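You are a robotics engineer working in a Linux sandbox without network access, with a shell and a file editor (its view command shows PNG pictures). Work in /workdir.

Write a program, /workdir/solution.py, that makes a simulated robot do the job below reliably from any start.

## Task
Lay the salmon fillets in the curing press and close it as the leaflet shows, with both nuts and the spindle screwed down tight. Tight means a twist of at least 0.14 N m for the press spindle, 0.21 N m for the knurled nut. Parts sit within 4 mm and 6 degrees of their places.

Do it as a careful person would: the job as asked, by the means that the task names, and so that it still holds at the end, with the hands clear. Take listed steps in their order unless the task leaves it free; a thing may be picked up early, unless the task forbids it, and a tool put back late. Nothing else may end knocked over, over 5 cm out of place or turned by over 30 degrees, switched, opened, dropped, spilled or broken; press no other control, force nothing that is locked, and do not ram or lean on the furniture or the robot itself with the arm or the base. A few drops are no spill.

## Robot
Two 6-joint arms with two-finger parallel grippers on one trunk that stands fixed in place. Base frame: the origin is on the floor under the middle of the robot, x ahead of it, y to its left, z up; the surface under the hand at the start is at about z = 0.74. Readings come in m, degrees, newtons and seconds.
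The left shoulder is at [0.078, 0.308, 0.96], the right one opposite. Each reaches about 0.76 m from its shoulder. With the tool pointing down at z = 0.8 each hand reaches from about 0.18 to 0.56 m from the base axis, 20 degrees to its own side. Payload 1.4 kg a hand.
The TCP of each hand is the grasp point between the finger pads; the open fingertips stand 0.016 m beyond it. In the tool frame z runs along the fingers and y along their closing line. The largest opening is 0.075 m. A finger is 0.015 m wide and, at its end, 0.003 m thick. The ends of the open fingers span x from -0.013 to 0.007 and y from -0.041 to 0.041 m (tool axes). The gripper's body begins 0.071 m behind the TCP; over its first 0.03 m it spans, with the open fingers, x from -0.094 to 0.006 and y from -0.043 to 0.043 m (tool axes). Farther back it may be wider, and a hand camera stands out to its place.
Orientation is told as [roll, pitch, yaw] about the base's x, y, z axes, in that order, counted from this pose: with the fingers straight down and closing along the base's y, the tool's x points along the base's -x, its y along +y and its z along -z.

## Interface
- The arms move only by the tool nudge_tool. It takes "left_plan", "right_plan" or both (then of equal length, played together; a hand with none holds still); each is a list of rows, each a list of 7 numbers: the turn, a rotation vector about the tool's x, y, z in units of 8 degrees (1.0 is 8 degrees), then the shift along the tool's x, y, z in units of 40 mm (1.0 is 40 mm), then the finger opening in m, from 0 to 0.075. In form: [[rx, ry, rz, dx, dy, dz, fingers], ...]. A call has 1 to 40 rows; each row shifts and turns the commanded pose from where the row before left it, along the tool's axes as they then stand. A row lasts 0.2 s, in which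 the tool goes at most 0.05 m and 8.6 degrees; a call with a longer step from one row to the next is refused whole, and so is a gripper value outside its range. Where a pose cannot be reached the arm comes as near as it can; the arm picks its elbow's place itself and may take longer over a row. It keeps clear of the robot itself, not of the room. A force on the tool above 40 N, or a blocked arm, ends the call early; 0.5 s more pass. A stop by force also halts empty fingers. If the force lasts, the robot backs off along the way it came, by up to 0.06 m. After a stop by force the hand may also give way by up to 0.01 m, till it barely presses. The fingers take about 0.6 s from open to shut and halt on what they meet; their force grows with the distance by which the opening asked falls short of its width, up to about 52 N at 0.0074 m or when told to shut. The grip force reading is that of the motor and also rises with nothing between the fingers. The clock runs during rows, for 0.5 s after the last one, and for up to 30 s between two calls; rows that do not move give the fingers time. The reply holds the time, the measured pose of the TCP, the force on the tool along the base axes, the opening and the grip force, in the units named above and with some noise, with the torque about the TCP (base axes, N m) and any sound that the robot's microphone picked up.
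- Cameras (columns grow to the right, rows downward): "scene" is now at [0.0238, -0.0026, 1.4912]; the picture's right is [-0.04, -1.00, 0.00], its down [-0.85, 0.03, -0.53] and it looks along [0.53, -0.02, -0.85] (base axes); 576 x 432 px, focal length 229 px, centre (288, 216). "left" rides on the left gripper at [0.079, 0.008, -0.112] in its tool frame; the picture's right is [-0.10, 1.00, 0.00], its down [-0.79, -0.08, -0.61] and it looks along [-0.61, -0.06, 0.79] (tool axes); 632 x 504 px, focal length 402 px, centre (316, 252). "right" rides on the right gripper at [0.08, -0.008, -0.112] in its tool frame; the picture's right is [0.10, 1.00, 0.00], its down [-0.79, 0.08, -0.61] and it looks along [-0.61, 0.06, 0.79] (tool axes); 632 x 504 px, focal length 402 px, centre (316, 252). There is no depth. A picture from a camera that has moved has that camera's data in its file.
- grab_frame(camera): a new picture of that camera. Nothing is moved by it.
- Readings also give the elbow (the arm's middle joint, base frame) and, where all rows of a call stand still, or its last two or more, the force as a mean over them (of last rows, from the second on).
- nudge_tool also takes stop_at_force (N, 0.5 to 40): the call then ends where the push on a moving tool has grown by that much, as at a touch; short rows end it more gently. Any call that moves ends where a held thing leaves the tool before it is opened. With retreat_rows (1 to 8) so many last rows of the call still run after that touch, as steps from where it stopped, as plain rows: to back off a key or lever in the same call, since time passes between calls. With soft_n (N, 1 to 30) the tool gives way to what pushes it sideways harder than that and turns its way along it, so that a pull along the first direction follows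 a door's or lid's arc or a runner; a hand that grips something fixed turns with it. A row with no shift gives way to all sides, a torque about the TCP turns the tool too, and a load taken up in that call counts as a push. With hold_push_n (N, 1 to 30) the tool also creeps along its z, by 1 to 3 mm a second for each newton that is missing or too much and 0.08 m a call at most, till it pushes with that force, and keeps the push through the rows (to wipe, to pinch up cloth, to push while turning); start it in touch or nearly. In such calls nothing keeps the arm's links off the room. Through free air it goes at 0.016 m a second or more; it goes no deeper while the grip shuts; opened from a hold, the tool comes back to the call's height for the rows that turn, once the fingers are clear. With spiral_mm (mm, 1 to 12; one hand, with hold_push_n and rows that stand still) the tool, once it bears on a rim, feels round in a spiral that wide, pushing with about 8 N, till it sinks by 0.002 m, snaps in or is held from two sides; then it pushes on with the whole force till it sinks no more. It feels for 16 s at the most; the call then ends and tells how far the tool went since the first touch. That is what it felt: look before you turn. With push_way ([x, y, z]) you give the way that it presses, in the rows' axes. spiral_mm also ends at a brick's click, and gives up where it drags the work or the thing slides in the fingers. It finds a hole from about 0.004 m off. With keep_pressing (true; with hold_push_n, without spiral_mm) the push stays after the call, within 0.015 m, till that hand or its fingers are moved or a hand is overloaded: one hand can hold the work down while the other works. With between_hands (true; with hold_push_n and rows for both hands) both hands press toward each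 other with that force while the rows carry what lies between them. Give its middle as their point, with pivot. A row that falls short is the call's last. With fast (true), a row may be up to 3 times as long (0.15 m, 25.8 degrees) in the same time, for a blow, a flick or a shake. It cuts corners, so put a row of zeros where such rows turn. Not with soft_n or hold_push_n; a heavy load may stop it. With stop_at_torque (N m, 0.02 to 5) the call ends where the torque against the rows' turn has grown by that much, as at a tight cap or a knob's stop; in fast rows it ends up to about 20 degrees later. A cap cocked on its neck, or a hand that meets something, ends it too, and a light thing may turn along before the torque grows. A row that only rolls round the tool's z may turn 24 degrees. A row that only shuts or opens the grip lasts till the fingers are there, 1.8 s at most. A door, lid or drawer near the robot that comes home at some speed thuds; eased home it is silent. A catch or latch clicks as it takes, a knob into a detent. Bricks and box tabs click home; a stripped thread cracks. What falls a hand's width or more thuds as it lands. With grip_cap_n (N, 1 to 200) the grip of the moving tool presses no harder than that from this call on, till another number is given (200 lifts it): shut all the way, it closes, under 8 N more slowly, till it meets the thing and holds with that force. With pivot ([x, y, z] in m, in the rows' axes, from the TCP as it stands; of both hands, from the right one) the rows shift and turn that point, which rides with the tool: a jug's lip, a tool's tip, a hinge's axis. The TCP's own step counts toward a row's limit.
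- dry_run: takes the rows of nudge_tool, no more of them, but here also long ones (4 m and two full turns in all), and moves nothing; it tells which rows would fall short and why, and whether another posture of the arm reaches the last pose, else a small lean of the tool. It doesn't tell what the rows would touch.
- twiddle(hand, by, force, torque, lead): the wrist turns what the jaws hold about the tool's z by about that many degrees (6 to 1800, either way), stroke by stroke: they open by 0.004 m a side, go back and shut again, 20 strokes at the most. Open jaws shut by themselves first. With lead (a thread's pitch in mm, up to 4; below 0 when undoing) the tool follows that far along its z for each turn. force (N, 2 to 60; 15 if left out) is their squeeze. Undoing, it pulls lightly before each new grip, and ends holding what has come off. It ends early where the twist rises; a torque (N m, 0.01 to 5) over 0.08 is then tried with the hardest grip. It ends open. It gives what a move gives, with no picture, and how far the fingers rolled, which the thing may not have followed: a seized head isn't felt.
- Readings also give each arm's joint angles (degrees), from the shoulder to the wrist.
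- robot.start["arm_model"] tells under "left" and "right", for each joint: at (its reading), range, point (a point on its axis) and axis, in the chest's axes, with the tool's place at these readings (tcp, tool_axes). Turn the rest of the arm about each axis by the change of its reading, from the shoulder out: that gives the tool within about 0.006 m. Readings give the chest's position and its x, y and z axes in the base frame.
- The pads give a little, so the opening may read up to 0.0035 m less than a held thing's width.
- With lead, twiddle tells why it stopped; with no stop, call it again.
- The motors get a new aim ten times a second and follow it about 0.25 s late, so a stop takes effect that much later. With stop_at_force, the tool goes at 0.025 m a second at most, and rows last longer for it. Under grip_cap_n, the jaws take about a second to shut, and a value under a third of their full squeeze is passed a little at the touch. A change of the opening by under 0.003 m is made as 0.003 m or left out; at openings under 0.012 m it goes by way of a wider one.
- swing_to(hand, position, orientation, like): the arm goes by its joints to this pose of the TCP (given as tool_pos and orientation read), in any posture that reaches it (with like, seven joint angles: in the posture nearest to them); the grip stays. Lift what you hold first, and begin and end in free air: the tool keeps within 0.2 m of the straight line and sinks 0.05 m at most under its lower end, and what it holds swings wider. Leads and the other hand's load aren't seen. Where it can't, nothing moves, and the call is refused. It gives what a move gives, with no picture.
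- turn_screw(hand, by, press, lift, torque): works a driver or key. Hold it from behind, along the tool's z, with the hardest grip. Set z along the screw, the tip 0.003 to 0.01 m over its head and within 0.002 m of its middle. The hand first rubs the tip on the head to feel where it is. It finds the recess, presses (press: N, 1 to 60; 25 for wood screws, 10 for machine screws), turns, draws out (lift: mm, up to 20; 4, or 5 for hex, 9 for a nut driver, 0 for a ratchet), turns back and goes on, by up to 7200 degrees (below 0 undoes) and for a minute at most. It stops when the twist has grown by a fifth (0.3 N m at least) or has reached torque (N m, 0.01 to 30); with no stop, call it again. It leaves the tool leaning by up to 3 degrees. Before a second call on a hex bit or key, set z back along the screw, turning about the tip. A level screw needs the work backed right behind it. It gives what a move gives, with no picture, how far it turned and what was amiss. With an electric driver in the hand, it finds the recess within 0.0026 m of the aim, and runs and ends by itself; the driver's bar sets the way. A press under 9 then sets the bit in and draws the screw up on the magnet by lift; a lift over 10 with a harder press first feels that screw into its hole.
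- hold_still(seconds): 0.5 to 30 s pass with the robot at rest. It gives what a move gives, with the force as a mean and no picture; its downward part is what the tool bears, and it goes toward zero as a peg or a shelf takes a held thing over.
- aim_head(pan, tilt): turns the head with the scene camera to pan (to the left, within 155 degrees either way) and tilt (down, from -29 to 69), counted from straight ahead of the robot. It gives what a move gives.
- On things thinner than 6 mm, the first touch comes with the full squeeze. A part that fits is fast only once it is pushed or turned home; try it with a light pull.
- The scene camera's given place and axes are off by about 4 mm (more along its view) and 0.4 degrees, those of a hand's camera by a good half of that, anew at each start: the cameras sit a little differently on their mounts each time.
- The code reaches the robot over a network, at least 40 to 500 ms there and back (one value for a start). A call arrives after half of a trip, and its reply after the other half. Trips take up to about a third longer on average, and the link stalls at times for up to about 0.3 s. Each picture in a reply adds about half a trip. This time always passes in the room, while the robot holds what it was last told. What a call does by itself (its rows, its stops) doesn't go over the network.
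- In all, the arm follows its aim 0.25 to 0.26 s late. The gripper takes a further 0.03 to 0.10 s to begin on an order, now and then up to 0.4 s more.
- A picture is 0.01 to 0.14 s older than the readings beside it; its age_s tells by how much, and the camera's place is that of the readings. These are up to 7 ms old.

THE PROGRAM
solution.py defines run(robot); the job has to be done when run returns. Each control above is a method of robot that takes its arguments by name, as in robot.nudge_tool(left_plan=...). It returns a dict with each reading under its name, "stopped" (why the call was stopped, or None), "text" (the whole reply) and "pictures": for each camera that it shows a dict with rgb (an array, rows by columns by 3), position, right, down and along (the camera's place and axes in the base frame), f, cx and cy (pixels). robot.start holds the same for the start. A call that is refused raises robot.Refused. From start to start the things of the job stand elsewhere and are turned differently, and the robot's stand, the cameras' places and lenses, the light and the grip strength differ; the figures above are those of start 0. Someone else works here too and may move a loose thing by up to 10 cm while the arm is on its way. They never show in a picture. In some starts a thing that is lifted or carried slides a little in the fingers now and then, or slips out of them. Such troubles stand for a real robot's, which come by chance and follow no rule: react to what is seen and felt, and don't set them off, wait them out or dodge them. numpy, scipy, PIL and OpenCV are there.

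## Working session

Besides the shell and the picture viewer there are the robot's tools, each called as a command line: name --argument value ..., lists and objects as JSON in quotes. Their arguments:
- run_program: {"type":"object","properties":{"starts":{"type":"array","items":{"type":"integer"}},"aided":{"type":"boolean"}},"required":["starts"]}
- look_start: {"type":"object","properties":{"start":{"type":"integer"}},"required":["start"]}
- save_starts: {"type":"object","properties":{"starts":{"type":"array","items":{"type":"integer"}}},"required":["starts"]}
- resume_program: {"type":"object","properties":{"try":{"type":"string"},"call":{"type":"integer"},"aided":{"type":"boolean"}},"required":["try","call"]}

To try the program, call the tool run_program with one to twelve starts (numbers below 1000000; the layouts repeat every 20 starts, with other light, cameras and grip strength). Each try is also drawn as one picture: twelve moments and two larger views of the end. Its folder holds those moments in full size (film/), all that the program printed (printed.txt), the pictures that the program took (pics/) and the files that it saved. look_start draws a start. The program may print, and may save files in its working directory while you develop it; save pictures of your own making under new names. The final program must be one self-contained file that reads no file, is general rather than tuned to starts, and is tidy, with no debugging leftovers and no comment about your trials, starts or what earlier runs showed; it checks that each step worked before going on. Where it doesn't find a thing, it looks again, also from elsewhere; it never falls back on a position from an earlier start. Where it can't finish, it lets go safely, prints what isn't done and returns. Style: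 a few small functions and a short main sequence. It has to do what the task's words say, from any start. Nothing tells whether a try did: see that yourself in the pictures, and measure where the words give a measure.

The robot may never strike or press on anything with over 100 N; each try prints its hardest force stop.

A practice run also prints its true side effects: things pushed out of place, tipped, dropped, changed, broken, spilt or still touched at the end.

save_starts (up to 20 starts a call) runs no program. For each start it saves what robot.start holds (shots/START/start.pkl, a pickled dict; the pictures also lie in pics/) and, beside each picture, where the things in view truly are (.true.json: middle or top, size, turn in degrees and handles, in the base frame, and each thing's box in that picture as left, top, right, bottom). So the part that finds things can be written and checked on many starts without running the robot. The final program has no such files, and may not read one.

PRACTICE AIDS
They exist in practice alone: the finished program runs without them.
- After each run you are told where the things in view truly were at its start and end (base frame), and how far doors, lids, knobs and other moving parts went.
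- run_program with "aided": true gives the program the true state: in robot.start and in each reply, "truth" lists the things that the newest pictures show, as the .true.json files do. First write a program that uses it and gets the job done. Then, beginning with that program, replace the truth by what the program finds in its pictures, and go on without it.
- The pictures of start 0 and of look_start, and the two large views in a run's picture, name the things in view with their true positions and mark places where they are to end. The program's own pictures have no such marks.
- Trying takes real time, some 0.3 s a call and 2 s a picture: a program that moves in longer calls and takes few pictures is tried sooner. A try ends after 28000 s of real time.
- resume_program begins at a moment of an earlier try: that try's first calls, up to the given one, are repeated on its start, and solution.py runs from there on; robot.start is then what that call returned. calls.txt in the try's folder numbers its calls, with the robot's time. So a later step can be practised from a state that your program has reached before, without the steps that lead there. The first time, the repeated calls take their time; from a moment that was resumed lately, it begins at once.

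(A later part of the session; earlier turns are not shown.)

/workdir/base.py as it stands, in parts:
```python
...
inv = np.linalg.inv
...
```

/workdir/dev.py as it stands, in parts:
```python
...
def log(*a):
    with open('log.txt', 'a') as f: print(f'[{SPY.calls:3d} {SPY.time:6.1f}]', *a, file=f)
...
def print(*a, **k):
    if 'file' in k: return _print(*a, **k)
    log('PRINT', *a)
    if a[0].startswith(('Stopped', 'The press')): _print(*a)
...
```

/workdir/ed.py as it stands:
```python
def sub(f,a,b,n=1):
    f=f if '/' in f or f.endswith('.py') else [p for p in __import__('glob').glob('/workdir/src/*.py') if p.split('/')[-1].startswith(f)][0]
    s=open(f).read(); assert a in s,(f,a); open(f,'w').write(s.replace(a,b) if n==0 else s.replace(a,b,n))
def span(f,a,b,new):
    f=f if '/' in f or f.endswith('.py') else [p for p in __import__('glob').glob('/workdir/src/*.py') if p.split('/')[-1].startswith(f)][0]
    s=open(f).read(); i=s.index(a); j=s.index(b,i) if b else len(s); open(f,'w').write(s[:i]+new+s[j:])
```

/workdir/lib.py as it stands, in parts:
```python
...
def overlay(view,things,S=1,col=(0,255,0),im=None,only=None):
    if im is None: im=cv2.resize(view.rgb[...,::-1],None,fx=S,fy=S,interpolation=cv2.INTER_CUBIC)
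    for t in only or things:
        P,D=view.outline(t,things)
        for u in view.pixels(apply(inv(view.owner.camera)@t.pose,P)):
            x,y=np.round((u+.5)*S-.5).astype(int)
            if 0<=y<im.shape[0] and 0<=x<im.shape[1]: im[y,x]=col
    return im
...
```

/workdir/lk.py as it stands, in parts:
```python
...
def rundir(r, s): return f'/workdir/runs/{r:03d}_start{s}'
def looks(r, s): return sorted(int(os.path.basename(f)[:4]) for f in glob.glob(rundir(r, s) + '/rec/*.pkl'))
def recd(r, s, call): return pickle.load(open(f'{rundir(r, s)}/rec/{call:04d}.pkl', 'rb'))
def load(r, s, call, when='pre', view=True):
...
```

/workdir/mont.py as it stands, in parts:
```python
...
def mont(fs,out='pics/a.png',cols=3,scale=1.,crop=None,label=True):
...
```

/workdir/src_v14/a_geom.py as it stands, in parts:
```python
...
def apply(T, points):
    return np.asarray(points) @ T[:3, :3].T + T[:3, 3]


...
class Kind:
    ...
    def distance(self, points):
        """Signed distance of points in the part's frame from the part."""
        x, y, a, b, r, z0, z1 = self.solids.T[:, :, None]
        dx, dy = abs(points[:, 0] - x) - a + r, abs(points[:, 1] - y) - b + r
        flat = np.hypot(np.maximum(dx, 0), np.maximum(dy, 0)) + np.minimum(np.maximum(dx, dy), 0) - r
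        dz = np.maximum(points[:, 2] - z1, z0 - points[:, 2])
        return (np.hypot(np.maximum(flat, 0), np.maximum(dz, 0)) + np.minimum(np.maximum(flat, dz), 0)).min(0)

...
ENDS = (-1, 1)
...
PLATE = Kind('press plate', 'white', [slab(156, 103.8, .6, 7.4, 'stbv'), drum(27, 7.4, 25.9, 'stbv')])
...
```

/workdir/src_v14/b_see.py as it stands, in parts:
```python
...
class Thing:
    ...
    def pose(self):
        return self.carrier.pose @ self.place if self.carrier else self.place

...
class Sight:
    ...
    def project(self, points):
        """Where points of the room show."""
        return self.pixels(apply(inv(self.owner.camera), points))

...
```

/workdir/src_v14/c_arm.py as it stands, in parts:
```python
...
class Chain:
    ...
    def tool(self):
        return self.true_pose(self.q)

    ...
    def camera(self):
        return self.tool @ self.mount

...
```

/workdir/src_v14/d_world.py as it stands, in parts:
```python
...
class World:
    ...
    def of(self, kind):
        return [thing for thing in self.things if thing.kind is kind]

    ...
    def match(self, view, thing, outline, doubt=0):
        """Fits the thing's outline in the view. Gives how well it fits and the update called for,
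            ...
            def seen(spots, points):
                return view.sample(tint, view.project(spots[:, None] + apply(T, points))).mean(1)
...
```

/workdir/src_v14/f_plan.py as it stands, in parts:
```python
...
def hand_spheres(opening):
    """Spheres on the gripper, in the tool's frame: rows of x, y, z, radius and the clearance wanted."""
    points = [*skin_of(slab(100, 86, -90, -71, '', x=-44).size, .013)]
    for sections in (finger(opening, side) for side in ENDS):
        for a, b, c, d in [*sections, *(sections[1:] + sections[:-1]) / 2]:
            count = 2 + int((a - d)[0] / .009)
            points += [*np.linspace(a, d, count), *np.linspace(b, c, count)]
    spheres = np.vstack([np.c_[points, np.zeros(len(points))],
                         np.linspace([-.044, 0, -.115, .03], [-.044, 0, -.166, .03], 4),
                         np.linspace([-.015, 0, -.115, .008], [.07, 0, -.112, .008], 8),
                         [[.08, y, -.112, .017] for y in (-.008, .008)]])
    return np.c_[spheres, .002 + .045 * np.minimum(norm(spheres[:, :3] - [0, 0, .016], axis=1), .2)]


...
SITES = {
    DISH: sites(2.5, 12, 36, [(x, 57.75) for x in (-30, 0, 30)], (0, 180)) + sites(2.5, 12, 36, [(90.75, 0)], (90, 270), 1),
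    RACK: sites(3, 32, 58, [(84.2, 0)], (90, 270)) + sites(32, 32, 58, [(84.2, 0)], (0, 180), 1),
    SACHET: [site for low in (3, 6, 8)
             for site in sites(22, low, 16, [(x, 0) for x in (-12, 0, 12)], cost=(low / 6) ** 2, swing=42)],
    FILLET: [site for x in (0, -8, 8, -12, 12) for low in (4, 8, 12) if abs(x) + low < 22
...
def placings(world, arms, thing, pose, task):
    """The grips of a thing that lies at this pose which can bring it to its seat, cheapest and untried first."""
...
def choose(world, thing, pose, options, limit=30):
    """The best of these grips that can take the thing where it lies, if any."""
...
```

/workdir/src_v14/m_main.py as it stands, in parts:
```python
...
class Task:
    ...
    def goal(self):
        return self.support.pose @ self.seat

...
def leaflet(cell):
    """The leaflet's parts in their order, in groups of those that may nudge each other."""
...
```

```bash
cd /workdir && sed -n '/^FINGER_Z/,/^class Chain/p' src/c_arm.py | head -30; cat > v3.py <<'E'
from lk import *
ims=[]
for c in (1227,):
    cell,arm,v,R=load(45,219,c,'post'); w=cell.world; p=w.of(PLATE)[0]
    h=hand_spheres(round(arm.width,3)); P=apply(arm.tool,h[:,:3])
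    im=np.clip(overlay(v,w.things,2)*1.5,0,255).astype(np.uint8)
    for u,z in zip(v.project(P),h[:,2]): cv2.circle(im,tuple((u*2).astype(int).tolist()),2,(0,255,255) if z>-.07 else (255,255,0),-1)
    ims.append(im)
    print(arm.tool.round(3), [ (x['name'],x['centre'],x['tilt']) for x in R['truth']])
mont(ims,cols=1)
E
python3 v3.py
```

```text
FINGER_Z = np.array([16, 12, 6, 0, -8, -20, -32, -44, -56, -71.])
FINGER_THICK = np.array([2.75, 3.5, 4.5, 5.6, 6.9, 11.2, 16.3, 21.2, 25.8, 30])
FINGER_BACK = np.array([-3, -7.6, -13.4, -18.5, -25.5, -36.3, -47.5, -58, -72, -92])
HAND = [skin_of(piece.size, 1) for piece in (slab(104, 100, -240, -62, '', x=-44), slab(95, 36, -130, -95, '', x=47))]


def finger(width, side):
    """The four corners of each section of a finger, in the tool's frame."""
    inner = .15 + np.maximum(0, -FINGER_Z) * .065
    corners = ((6.8, FINGER_THICK), (6.8, inner), (FINGER_BACK, inner), (FINGER_BACK, .7 * inner + .3 * FINGER_THICK))
    return np.stack([np.c_[x + 0 * y, side * (y + 500 * width), FINGER_Z] for x, y in corners], 1) / 1000


class Chain:
[[-0.427  0.904  0.005  0.359]
 [ 0.904  0.427 -0.002  0.034]
 [-0.004  0.004 -1.     0.775]
 [ 0.     0.     0.     1.   ]] [('press base', [0.489, -0.014, 0.822], 0), ('curing dish', [0.489, -0.012, 0.782], 0), ('drain rack', [0.488, -0.015, 0.797], 0), ('salmon fillet', [0.49, -0.06, 0.789], 0), ('lemon slice', [0.513, -0.059, 0.806], 0), ('cucumber slice', [0.469, -0.061, 0.806], 1), ('salmon fillet', [0.488, 0.033, 0.789], 0), ('lemon slice', [0.467, 0.032, 0.806], 1), ('cucumber slice', [0.512, 0.033, 0.806], 0), ('juniper sachet', [0.492, -0.014, 0.785], 0), ('press plate', [0.49, -0.016, 0.824], 2), ('thrust cap', [0.489, -0.016, 0.837], 2), ('press beam', [0.489, -0.014, 0.878], 0), ('collar',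 [0.487, 0.104, 0.892], 0), ('collar', [0.491, -0.132, 0.892], 0), ('press spindle', [0.35, 0.055, 0.756], 74)]
```

View /workdir/pics/a.png

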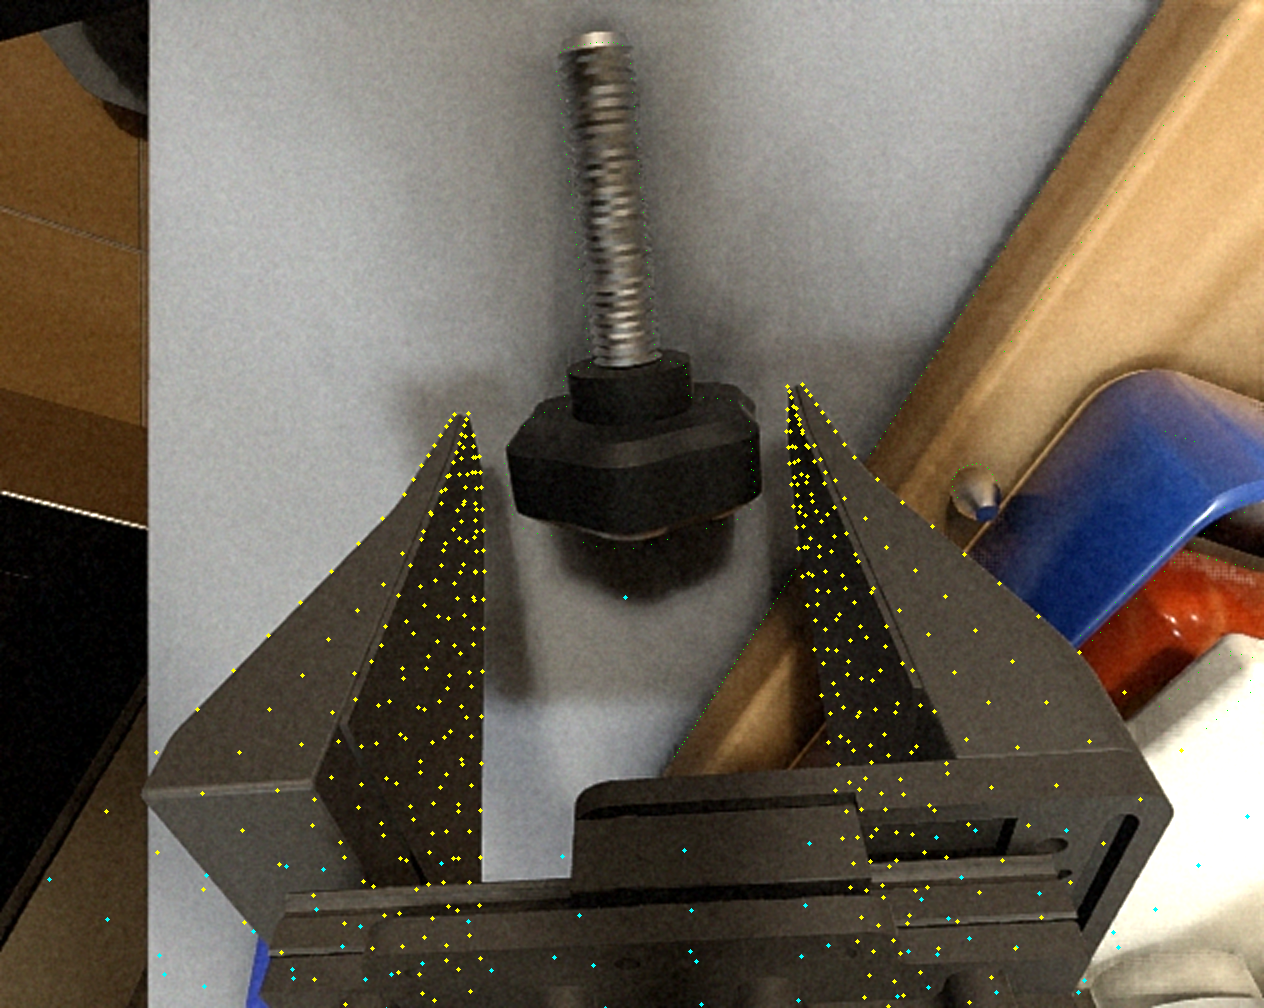

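```bash
cd /workdir && cat > v4.py <<'E'
from lk import *
C=[]
for s in (219,221,228):
  for c in looks(45,s):
    R=recd(45,s,c); i=['left','right'].index(R['arm'])
    if R['post']['arms'][1-i]['load'] is None: continue
    cell,arm,_,R=load(45,s,c,'post',False); o=arm.other
    e=apply(inv(o.tool),arm.camera[:3,3])-[-.05,0,-.05]; loc=apply(inv(arm.camera),apply(o.tool,[-.06,0,-.05])); u=loc[:2]/loc[2]*402+[316,252]
    if 80<u[0]<550 and 60<u[1]<300: C.append((e/norm(e),s,c,u))
ims=[]
for d in ([0,1,0],[0,-1,0],[-1,0,0],[-.7,.7,.1],[-.7,-.7,.1],[-.7,0,.7]):
    e,s,c,u=max(C,key=lambda x:x[0]@d); print(e.round(2),s,c)
    cell,arm,v,R=load(45,s,c,'post'); o=arm.other
    h=hand_spheres(round(o.width,3)); h=h[h[:,3]==0]; U=v.project(apply(o.tool,h[:,:3])); m=(U.min(0)+U.max(0))/2; N=520; k=N/(np.ptp(U,axis=0).max()+40)
    im=cv2.warpAffine((255*(v.rgb[...,::-1]/255)**.55).astype(np.uint8),np.array([[k,0,N/2-k*m[0]],[0,k,N/2-k*m[1]]]),(N,N),flags=cv2.INTER_CUBIC)
    for p,z in zip(U,h[:,2]): cv2.circle(im,tuple(((p-m)*k+N/2).round().astype(int).tolist()),1,(0,255,255) if z>-.07 else (255,255,0),-1)
    ims.append(im)
mont(ims,cols=3)
E
python3 v4.py
```

```text
[-0.09  0.99 -0.05] 228 489
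[-0.07 -0.99 -0.09] 228 633
[-0.97 -0.12 -0.21] 221 54
[-0.69  0.72  0.07] 221 588
[-0.75 -0.66  0.1 ] 228 583
[-0.74  0.48  0.48] 219 676
```

View /workdir/pics/a.png

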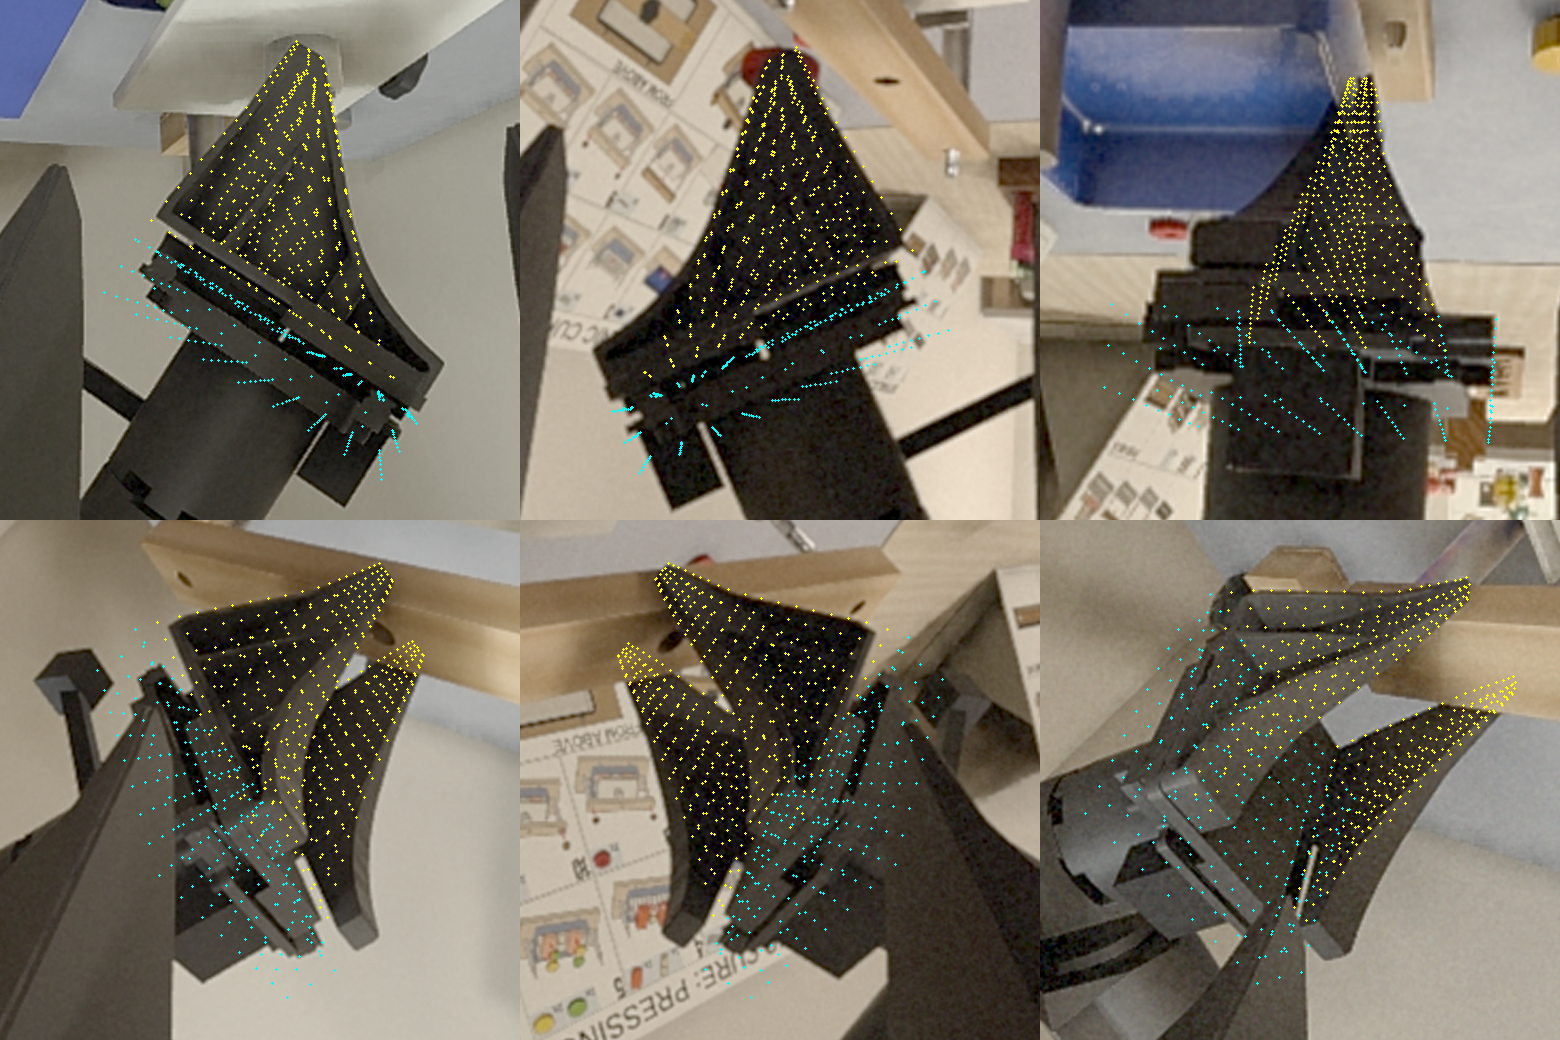

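```bash
cd /workdir && cat > v5.py <<'E'
from lk import *
Z=np.array([16, 12, 6, 0, -8, -20, -32, -41, -48, -58.])
TH=np.array([2.75, 3.5, 4.5, 5.6, 6.9, 11.2, 16.3, 20, 23, 23])
BK=np.array([-3, -7.6, -13.4, -18.5, -25.5, -37, -53, -72, -94, -94])
BI=np.array([0.15,.15,.15,.15,.7,1.5,3.5,7,12,12]); BO=np.array([2.75,3.5,4.5,5.6,6.9,9.5,12.5,16,21,21])
def fing(width, side):
    inner = .15 + np.maximum(0, -Z) * .065
    corners = ((6.8, TH), (6.8, inner), (BK, BI), (BK, BO))
    return np.stack([np.c_[x + 0 * y, side * (y + 500 * width), Z] for x, y in corners], 1) / 1000
ims=[]
for s,c in ((228,489),(228,633),(221,54),(221,588),(228,583),(219,676)):
    cell,arm,v,R=load(45,s,c,'post'); o=arm.other
    F=np.array([fing(o.width,e) for e in ENDS]); U=v.project(apply(o.tool,F)); A=U.reshape(-1,2); m=(A.min(0)+A.max(0))/2; N=520; k=N/(np.ptp(A,axis=0).max()+24)
    im=cv2.warpAffine((255*(v.rgb[...,::-1]/255)**.45).astype(np.uint8),np.array([[k,0,N/2-k*m[0]],[0,k,N/2-k*m[1]]]),(N,N),flags=cv2.INTER_CUBIC)
    for j,col in enumerate([(0,255,255),(0,255,0),(255,255,0),(0,0,255)]):
        for p in U[:,:,j].reshape(-1,2): cv2.circle(im,tuple(((p-m)*k+N/2).round().astype(int).tolist()),2,col,-1)
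    ims.append(im)
mont(ims,cols=3)
E
python3 v5.py
```

```text
(no output)
```

View /workdir/pics/a.png

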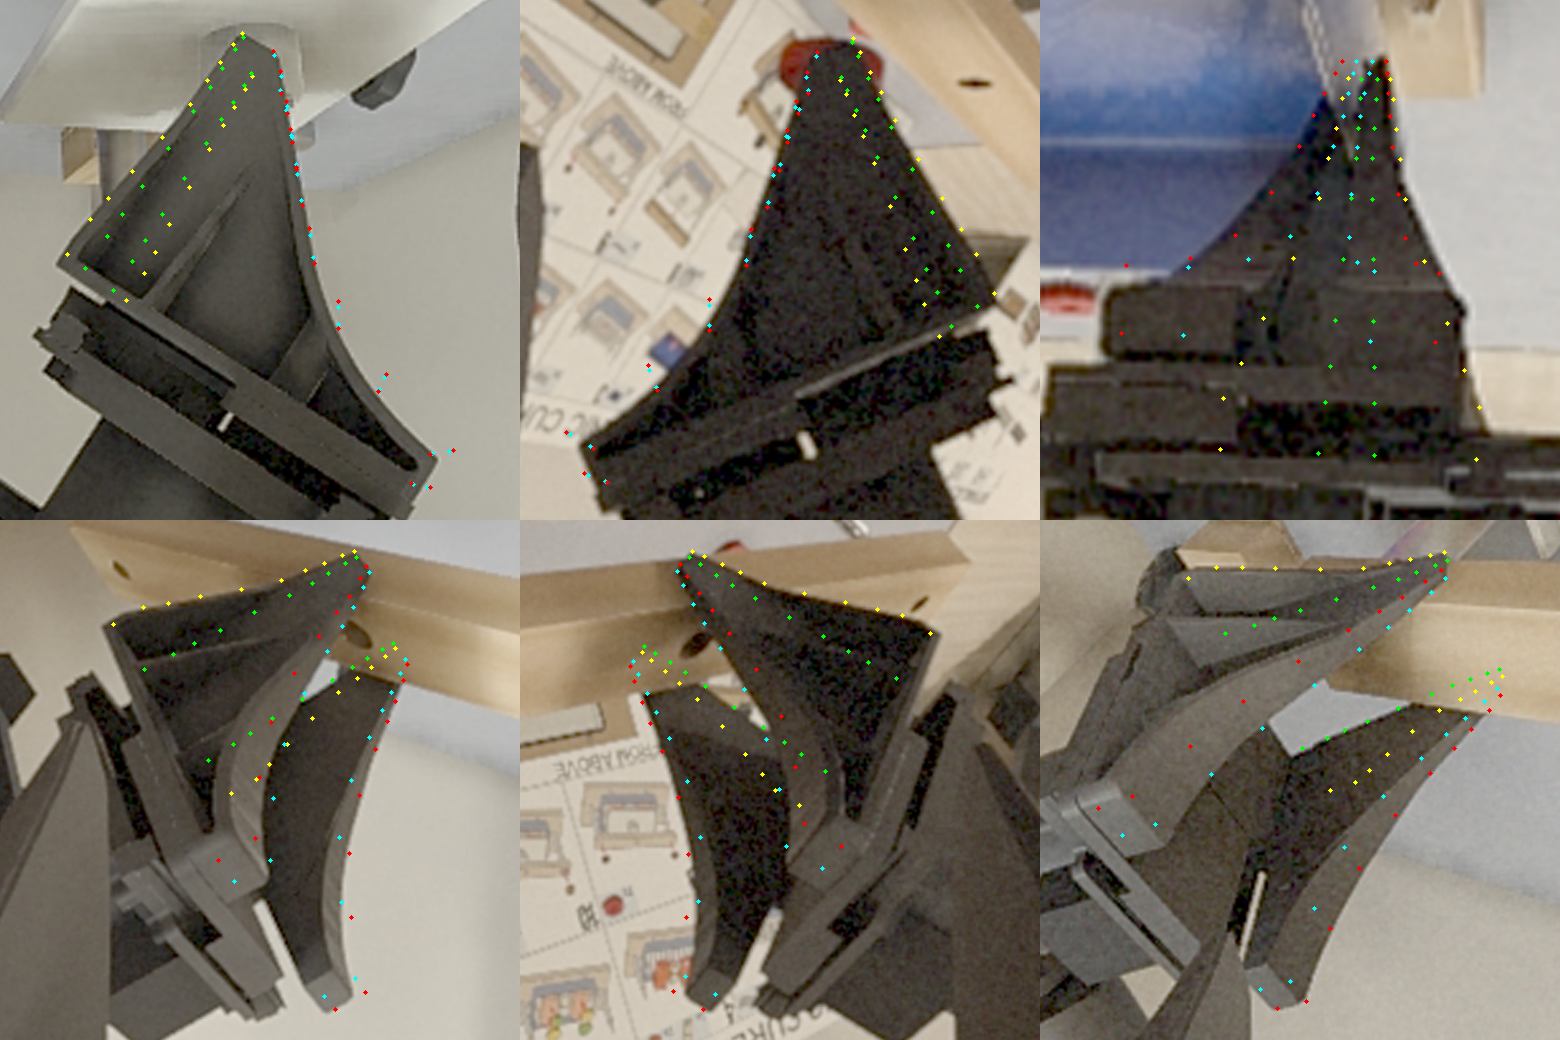

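```bash
cd /workdir && grep -n -E "finger\(|FINGER_|HAND\b" src/*.py | cut -c1-190; sed -n '/def mask_hand/,$p' src/c_arm.py; cat > v6.py <<'E'
from lk import *
import lib
def setm(f):
    Z=np.array([16, 12, 6, 0, -8, -20, -32, -42, -51, -62.]); TH=np.array([2.75, 3.5, 4.5, 5.6, 6.9, 11.2, 16.3, 20.4, 24, 24]); BK=np.array([-3, -7.6, -13.4, -18.5, -25.5, -36.3, -50, -67, -94, -94])
    def fing(width, side):
        inner = .15 + np.maximum(0, -Z) * .065; k=f(Z)
        corners = ((6.8, TH), (6.8, inner), (BK, inner), (BK, k*TH+(1-k)*inner))
        return np.stack([np.c_[x + 0 * y, side * (y + 500 * width), Z] for x, y in corners], 1) / 1000
    return fing
F=[lib.finger,setm(lambda Z:1+0*Z)]; H=[{},{}]
def hs(i,w):
    if w not in H[i]: lib.finger=F[i]; H[i][w]=hand_spheres.__wrapped__(w); lib.finger=F[0]
    return H[i][w]
S=collections.defaultdict(list)
for r in (44,45):
 for d in glob.glob(f'runs/0{r}_start*'):
  s=int(d.split('start')[1]); seen={}
  for c in looks(r,s):
    cell,arm,_,R=load(r,s,c,'post',False); w=cell.world
    for t in w.things:
        if t.held or norm((t.pose-arm.tool)[:3,3])>.15+t.kind.radius: continue
        g=[]
        for i in (0,1):
            h=hs(i,round(arm.width,3)); dd=(t.kind.distance(apply(inv(t.pose)@arm.tool,h[:,:3]))-h[:,3]); k=(dd/h[:,4]).argmin(); g+=[dd[k]*1000,h[k,2]*1000,dd[k]/h[k,4]]
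        if g[5]<.6 and g[5]<g[2]-.3:
            key=(arm.load.kind.name if arm.load else '-',t.kind.name)
            if key not in seen or g[3]<seen[key][3]: seen[key]=(s,c,round(g[0]),round(g[3]),round(g[4]))
  for k in seen: S[k].append(seen[k])
for k in S: print(k,len(S[k]),' '.join('%d:%d %d>%d@%d'%x for x in sorted(S[k],key=lambda x:x[3])[:5]))
E
python3 v6.py
```

```text
src/c_arm.py:9:FINGER_Z = np.array([16, 12, 6, 0, -8, -20, -32, -44, -56, -71.])
src/c_arm.py:10:FINGER_THICK = np.array([2.75, 3.5, 4.5, 5.6, 6.9, 11.2, 16.3, 21.2, 25.8, 30])
src/c_arm.py:11:FINGER_BACK = np.array([-3, -7.6, -13.4, -18.5, -25.5, -36.3, -47.5, -58, -72, -92])
src/c_arm.py:12:HAND = [skin_of(piece.size, 1) for piece in (slab(104, 100, -240, -62, '', x=-44), slab(95, 36, -130, -95, '', x=47))]
src/c_arm.py:15:def finger(width, side):
src/c_arm.py:17:    inner = .15 + np.maximum(0, -FINGER_Z) * .065
src/c_arm.py:18:    corners = ((6.8, FINGER_THICK), (6.8, inner), (FINGER_BACK, inner), (FINGER_BACK, .7 * inner + .3 * FINGER_THICK))
src/c_arm.py:19:    return np.stack([np.c_[x + 0 * y, side * (y + 500 * width), FINGER_Z] for x, y in corners], 1) / 1000
src/c_arm.py:138:        bodies = [np.vstack(pair) for side in ENDS for f in [finger(self.width, side)] for pair in zip(f, f[1:])]
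src/c_arm.py:143:            bodies += HAND
src/c_arm.py:151:        lines = [line for side in ENDS for f in [finger(OPEN, side)] for line in (f[:-1, 0], f[1:-2, 2], f[0, :2])]
src/f_plan.py:9:    for sections in (finger(opening, side) for side in ENDS):
src/f_plan.py:145:PAD = np.array([(x, 0, z) for z in range(-4, 17, 2) for x in np.linspace(np.interp(-z, -FINGER_Z, FINGER_BACK), 6.8, 5)]) / 1000
src/f_plan.py:311:        tips = apply(T, [finger(0, side)[0] for side in ENDS]).reshape(-1, 3)
    def mask_hand(self, view):
        bodies = [np.vstack(pair) for side in ENDS for f in [finger(self.width, side)] for pair in zip(f, f[1:])]
        if view.owner is self:
            half = max(.046, self.width / 2 + .03)
            bodies.append([(.006, side * half, z) for side in ENDS for z in (-.0615, -.13)])
        else:
            bodies += HAND
        for body in bodies:
            points = apply(inv(view.owner.camera) @ self.tool, body)
            if points[:, 2].min() > .015:
                view.cover(points)

    def find_mount(self, view):
        """Where the camera truly sits, from the open fingers in its picture."""
        lines = [line for side in ENDS for f in [finger(OPEN, side)] for line in (f[:-1, 0], f[1:-2, 2], f[0, :2])]
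        points = np.array([a + (b - a) * t for line in lines for a, b in zip(line, line[1:]) for t in np.arange(.06, 1, .125)])
        along = np.repeat([(b - a) / norm(b - a) for line in lines for a, b in zip(line, line[1:])], 8, 0)
        C = inv(MOUNTS[self.name])
        k = view.pixels(apply(C, points))[:, 1] < 365
        A = adjoint(MOUNTS[self.name])
        fit = view.fit(points[k], along[k], C, A @ np.diag(spread(2.2, .1) ** 2) @ A.T)
        self.mount = inv(C @ twist(fit.error))
        return fit.share
('-', 'press base') 5 218:249 6>-1@-26 203:315 7>-1@-26 215:277 14>0@-51 212:345 7>0@-42 200:241 9>3@-26
('-', 'press plate') 5 224:822 14>1@-46 215:710 16>2@-46 203:1155 11>2@-37 219:1227 17>2@-46 222:733 20>2@-46
('-', 'press spindle') 2 208:336 14>1@-51 200:295 15>2@-51
('salmon fillet', 'drain rack') 9 221:175 2>1@-20 210:159 4>2@-14 212:160 5>2@-14 216:181 5>2@-20 213:187 4>2@-14
('drain rack', 'press base') 2 217:100 16>3@-51 224:97 13>4@-56
('lemon slice', 'press base') 3 233:351 19>3@-51 221:334 18>3@-51 213:393 19>4@-51
('-', 'drain rack') 3 224:155 6>2@-14 228:158 5>2@-14 222:154 5>2@-14
```

```bash
cd /workdir && cat ed.py | head -20; python3 - <<'E'
from ed import *
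span('c','FINGER_Z =','HAND =','''FINGER_Z = np.array([16, 12, 6, 0, -8, -20, -31, -42, -51, -62.])
FINGER_THICK = np.array([2.75, 3.5, 4.5, 5.6, 6.9, 11.2, 15.9, 20.4, 23.9, 24])
FINGER_BACK = np.array([-3, -7.6, -13.4, -18.5, -25.5, -36.3, -48, -67, -94, -94])
''')
sub('c','(FINGER_BACK, .7 * inner + .3 * FINGER_THICK)','(FINGER_BACK, FINGER_THICK)')
sub('f','''                         [[.08, y, -.112, .017] for y in (-.008, .008)]])''','''                         [[.08, y, -.112, .017] for y in (-.008, .008)], [[-.083, 0, -.098, .015]]])''')
E
sed -n 8,20p src/c_arm.py; cat > v7.py <<'E'
import os; os.environ['OMP_NUM_THREADS']=os.environ['OPENBLAS_NUM_THREADS']='1'
from lk import *
import re
r=int(sys.argv[1])
for s in map(int,sys.argv[2:]):
    out=[]; LK=looks(r,s)
    for l in open(rundir(r,s)+'/log.txt',errors='ignore'):
        m=re.match(r'\[ *(\d+).*TAKE (\w+) \[([^]]*)\] (\w+) cost ([\d.]+) w(\d+) lean \d+ tilt ([-\d]+)',l)
        if not m: continue
        c=max(x for x in LK if x<=int(m[1])); cell,arm,_,R=load(r,s,c,'post',False); w=cell.world
        p=np.array(m[3].split(),float)/1000; t=min(w.things,key=lambda t:norm(t.pose[:3,3]-p))
        if t.kind not in SITES: continue
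        tasks=[k for g in leaflet(cell) for k in g if k.kind is t.kind and not any(o.carrier is cell.base and norm((o.pose-k.goal())[:2,3])<.01 for o in w.of(t.kind))]
        if not tasks: continue
        g=choose(w,t,t.pose,placings(w,cell.arms,t,t.pose,tasks[0]))
        if g is None or abs(g.cost-float(m[5]))>.7: out.append(f'{m[1]} {m[2][:3]} {m[5]}>{g.cost:.1f}' if g else f'{m[1]} {m[2]} {m[5]}>NONE')
    print(s,'; '.join(out),flush=True)
E
(python3 v7.py 45 200 218 219 221 222 > o1.txt 2>&1 &  python3 v7.py 45 225 226 227 228 233 > o2.txt 2>&1; wait); cat o1.txt o2.txt
```

```text
def sub(f,a,b,n=1):
    f=f if '/' in f or f.endswith('.py') else [p for p in __import__('glob').glob('/workdir/src/*.py') if p.split('/')[-1].startswith(f)][0]
    s=open(f).read(); assert a in s,(f,a); open(f,'w').write(s.replace(a,b) if n==0 else s.replace(a,b,n))
def span(f,a,b,new):
    f=f if '/' in f or f.endswith('.py') else [p for p in __import__('glob').glob('/workdir/src/*.py') if p.split('/')[-1].startswith(f)][0]
    s=open(f).read(); i=s.index(a); j=s.index(b,i) if b else len(s); open(f,'w').write(s[:i]+new+s[j:])
OPEN = .075
FINGER_Z = np.array([16, 12, 6, 0, -8, -20, -31, -42, -51, -62.])
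FINGER_THICK = np.array([2.75, 3.5, 4.5, 5.6, 6.9, 11.2, 15.9, 20.4, 23.9, 24])
FINGER_BACK = np.array([-3, -7.6, -13.4, -18.5, -25.5, -36.3, -48, -67, -94, -94])
HAND = [skin_of(piece.size, 1) for piece in (slab(104, 100, -240, -62, '', x=-44), slab(95, 36, -130, -95, '', x=47))]


def finger(width, side):
    """The four corners of each section of a finger, in the tool's frame."""
    inner = .15 + np.maximum(0, -FINGER_Z) * .065
    corners = ((6.8, FINGER_THICK), (6.8, inner), (FINGER_BACK, inner), (FINGER_BACK, FINGER_THICK))
    return np.stack([np.c_[x + 0 * y, side * (y + 500 * width), FINGER_Z] for x, y in corners], 1) / 1000

200 
218 
219 
221 
222 
225 
226 
227 
228 
233 
```

```bash
cd /workdir && grep -a TAKE runs/045_start200/log.txt | head -2; sed -i "s/^        m=re.match/        l=re.sub(' +',' ',l); m=re.match/" v7.py; sed -i 's/m=re.match(r.*/m=re.match(r"\\[ *(\\d+).*TAKE (\\w+) \\[([^]]*)\\] (\\w+) cost ([\\d.]+)",l)/' v7.py; time (python3 v7.py 45 200 218 219 221 222 > o1.txt 2>&1 &  python3 v7.py 45 225 226 227 228 233 > o2.txt 2>&1; wait); cat o1.txt o2.txt
```

```text
[ 36   75.8] TAKE dish [411.5 311.6 740. ] left  cost 0.3 w2 lean 0 tilt -0 swing 0 open 24 at [ 0.  57.8 24. ]
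[ 72  139.5] TAKE rack [553.9 306.1 740. ] left  cost 1.7 w32 lean 0 tilt 30 swing 0 open 54 at [84.2  0.  45. ]
200 110 fil 1.7>2.7; 154 fil 2.2>4.7
218 169 fillet 3.0>NONE
219 161 fil 2.6>4.4; 214 fillet 3.3>NONE
221 111 fil 2.3>3.1; 152 fil 1.8>2.9
222 75 rac 1.7>3.0; 113 fillet 3.2>NONE; 143 fil 2.2>3.8; 186 fillet 2.6>NONE
225 114 fil 1.7>2.7; 148 fil 2.7>4.4; 194 fil 2.1>3.1
226 75 rac 1.9>2.9; 110 fil 1.7>3.0; 126 fil 1.8>2.9; 171 fil 2.2>4.4
227 111 fillet 2.3>NONE; 150 fil 2.1>3.1
228 111 fil 2.2>4.0; 149 fil 3.2>5.4; 191 fil 2.1>3.8
233 114 fillet 3.4>NONE; 154 fil 2.1>3.4
real	1m13.292s
user	2m9.050s
sys	0m0.347s
```

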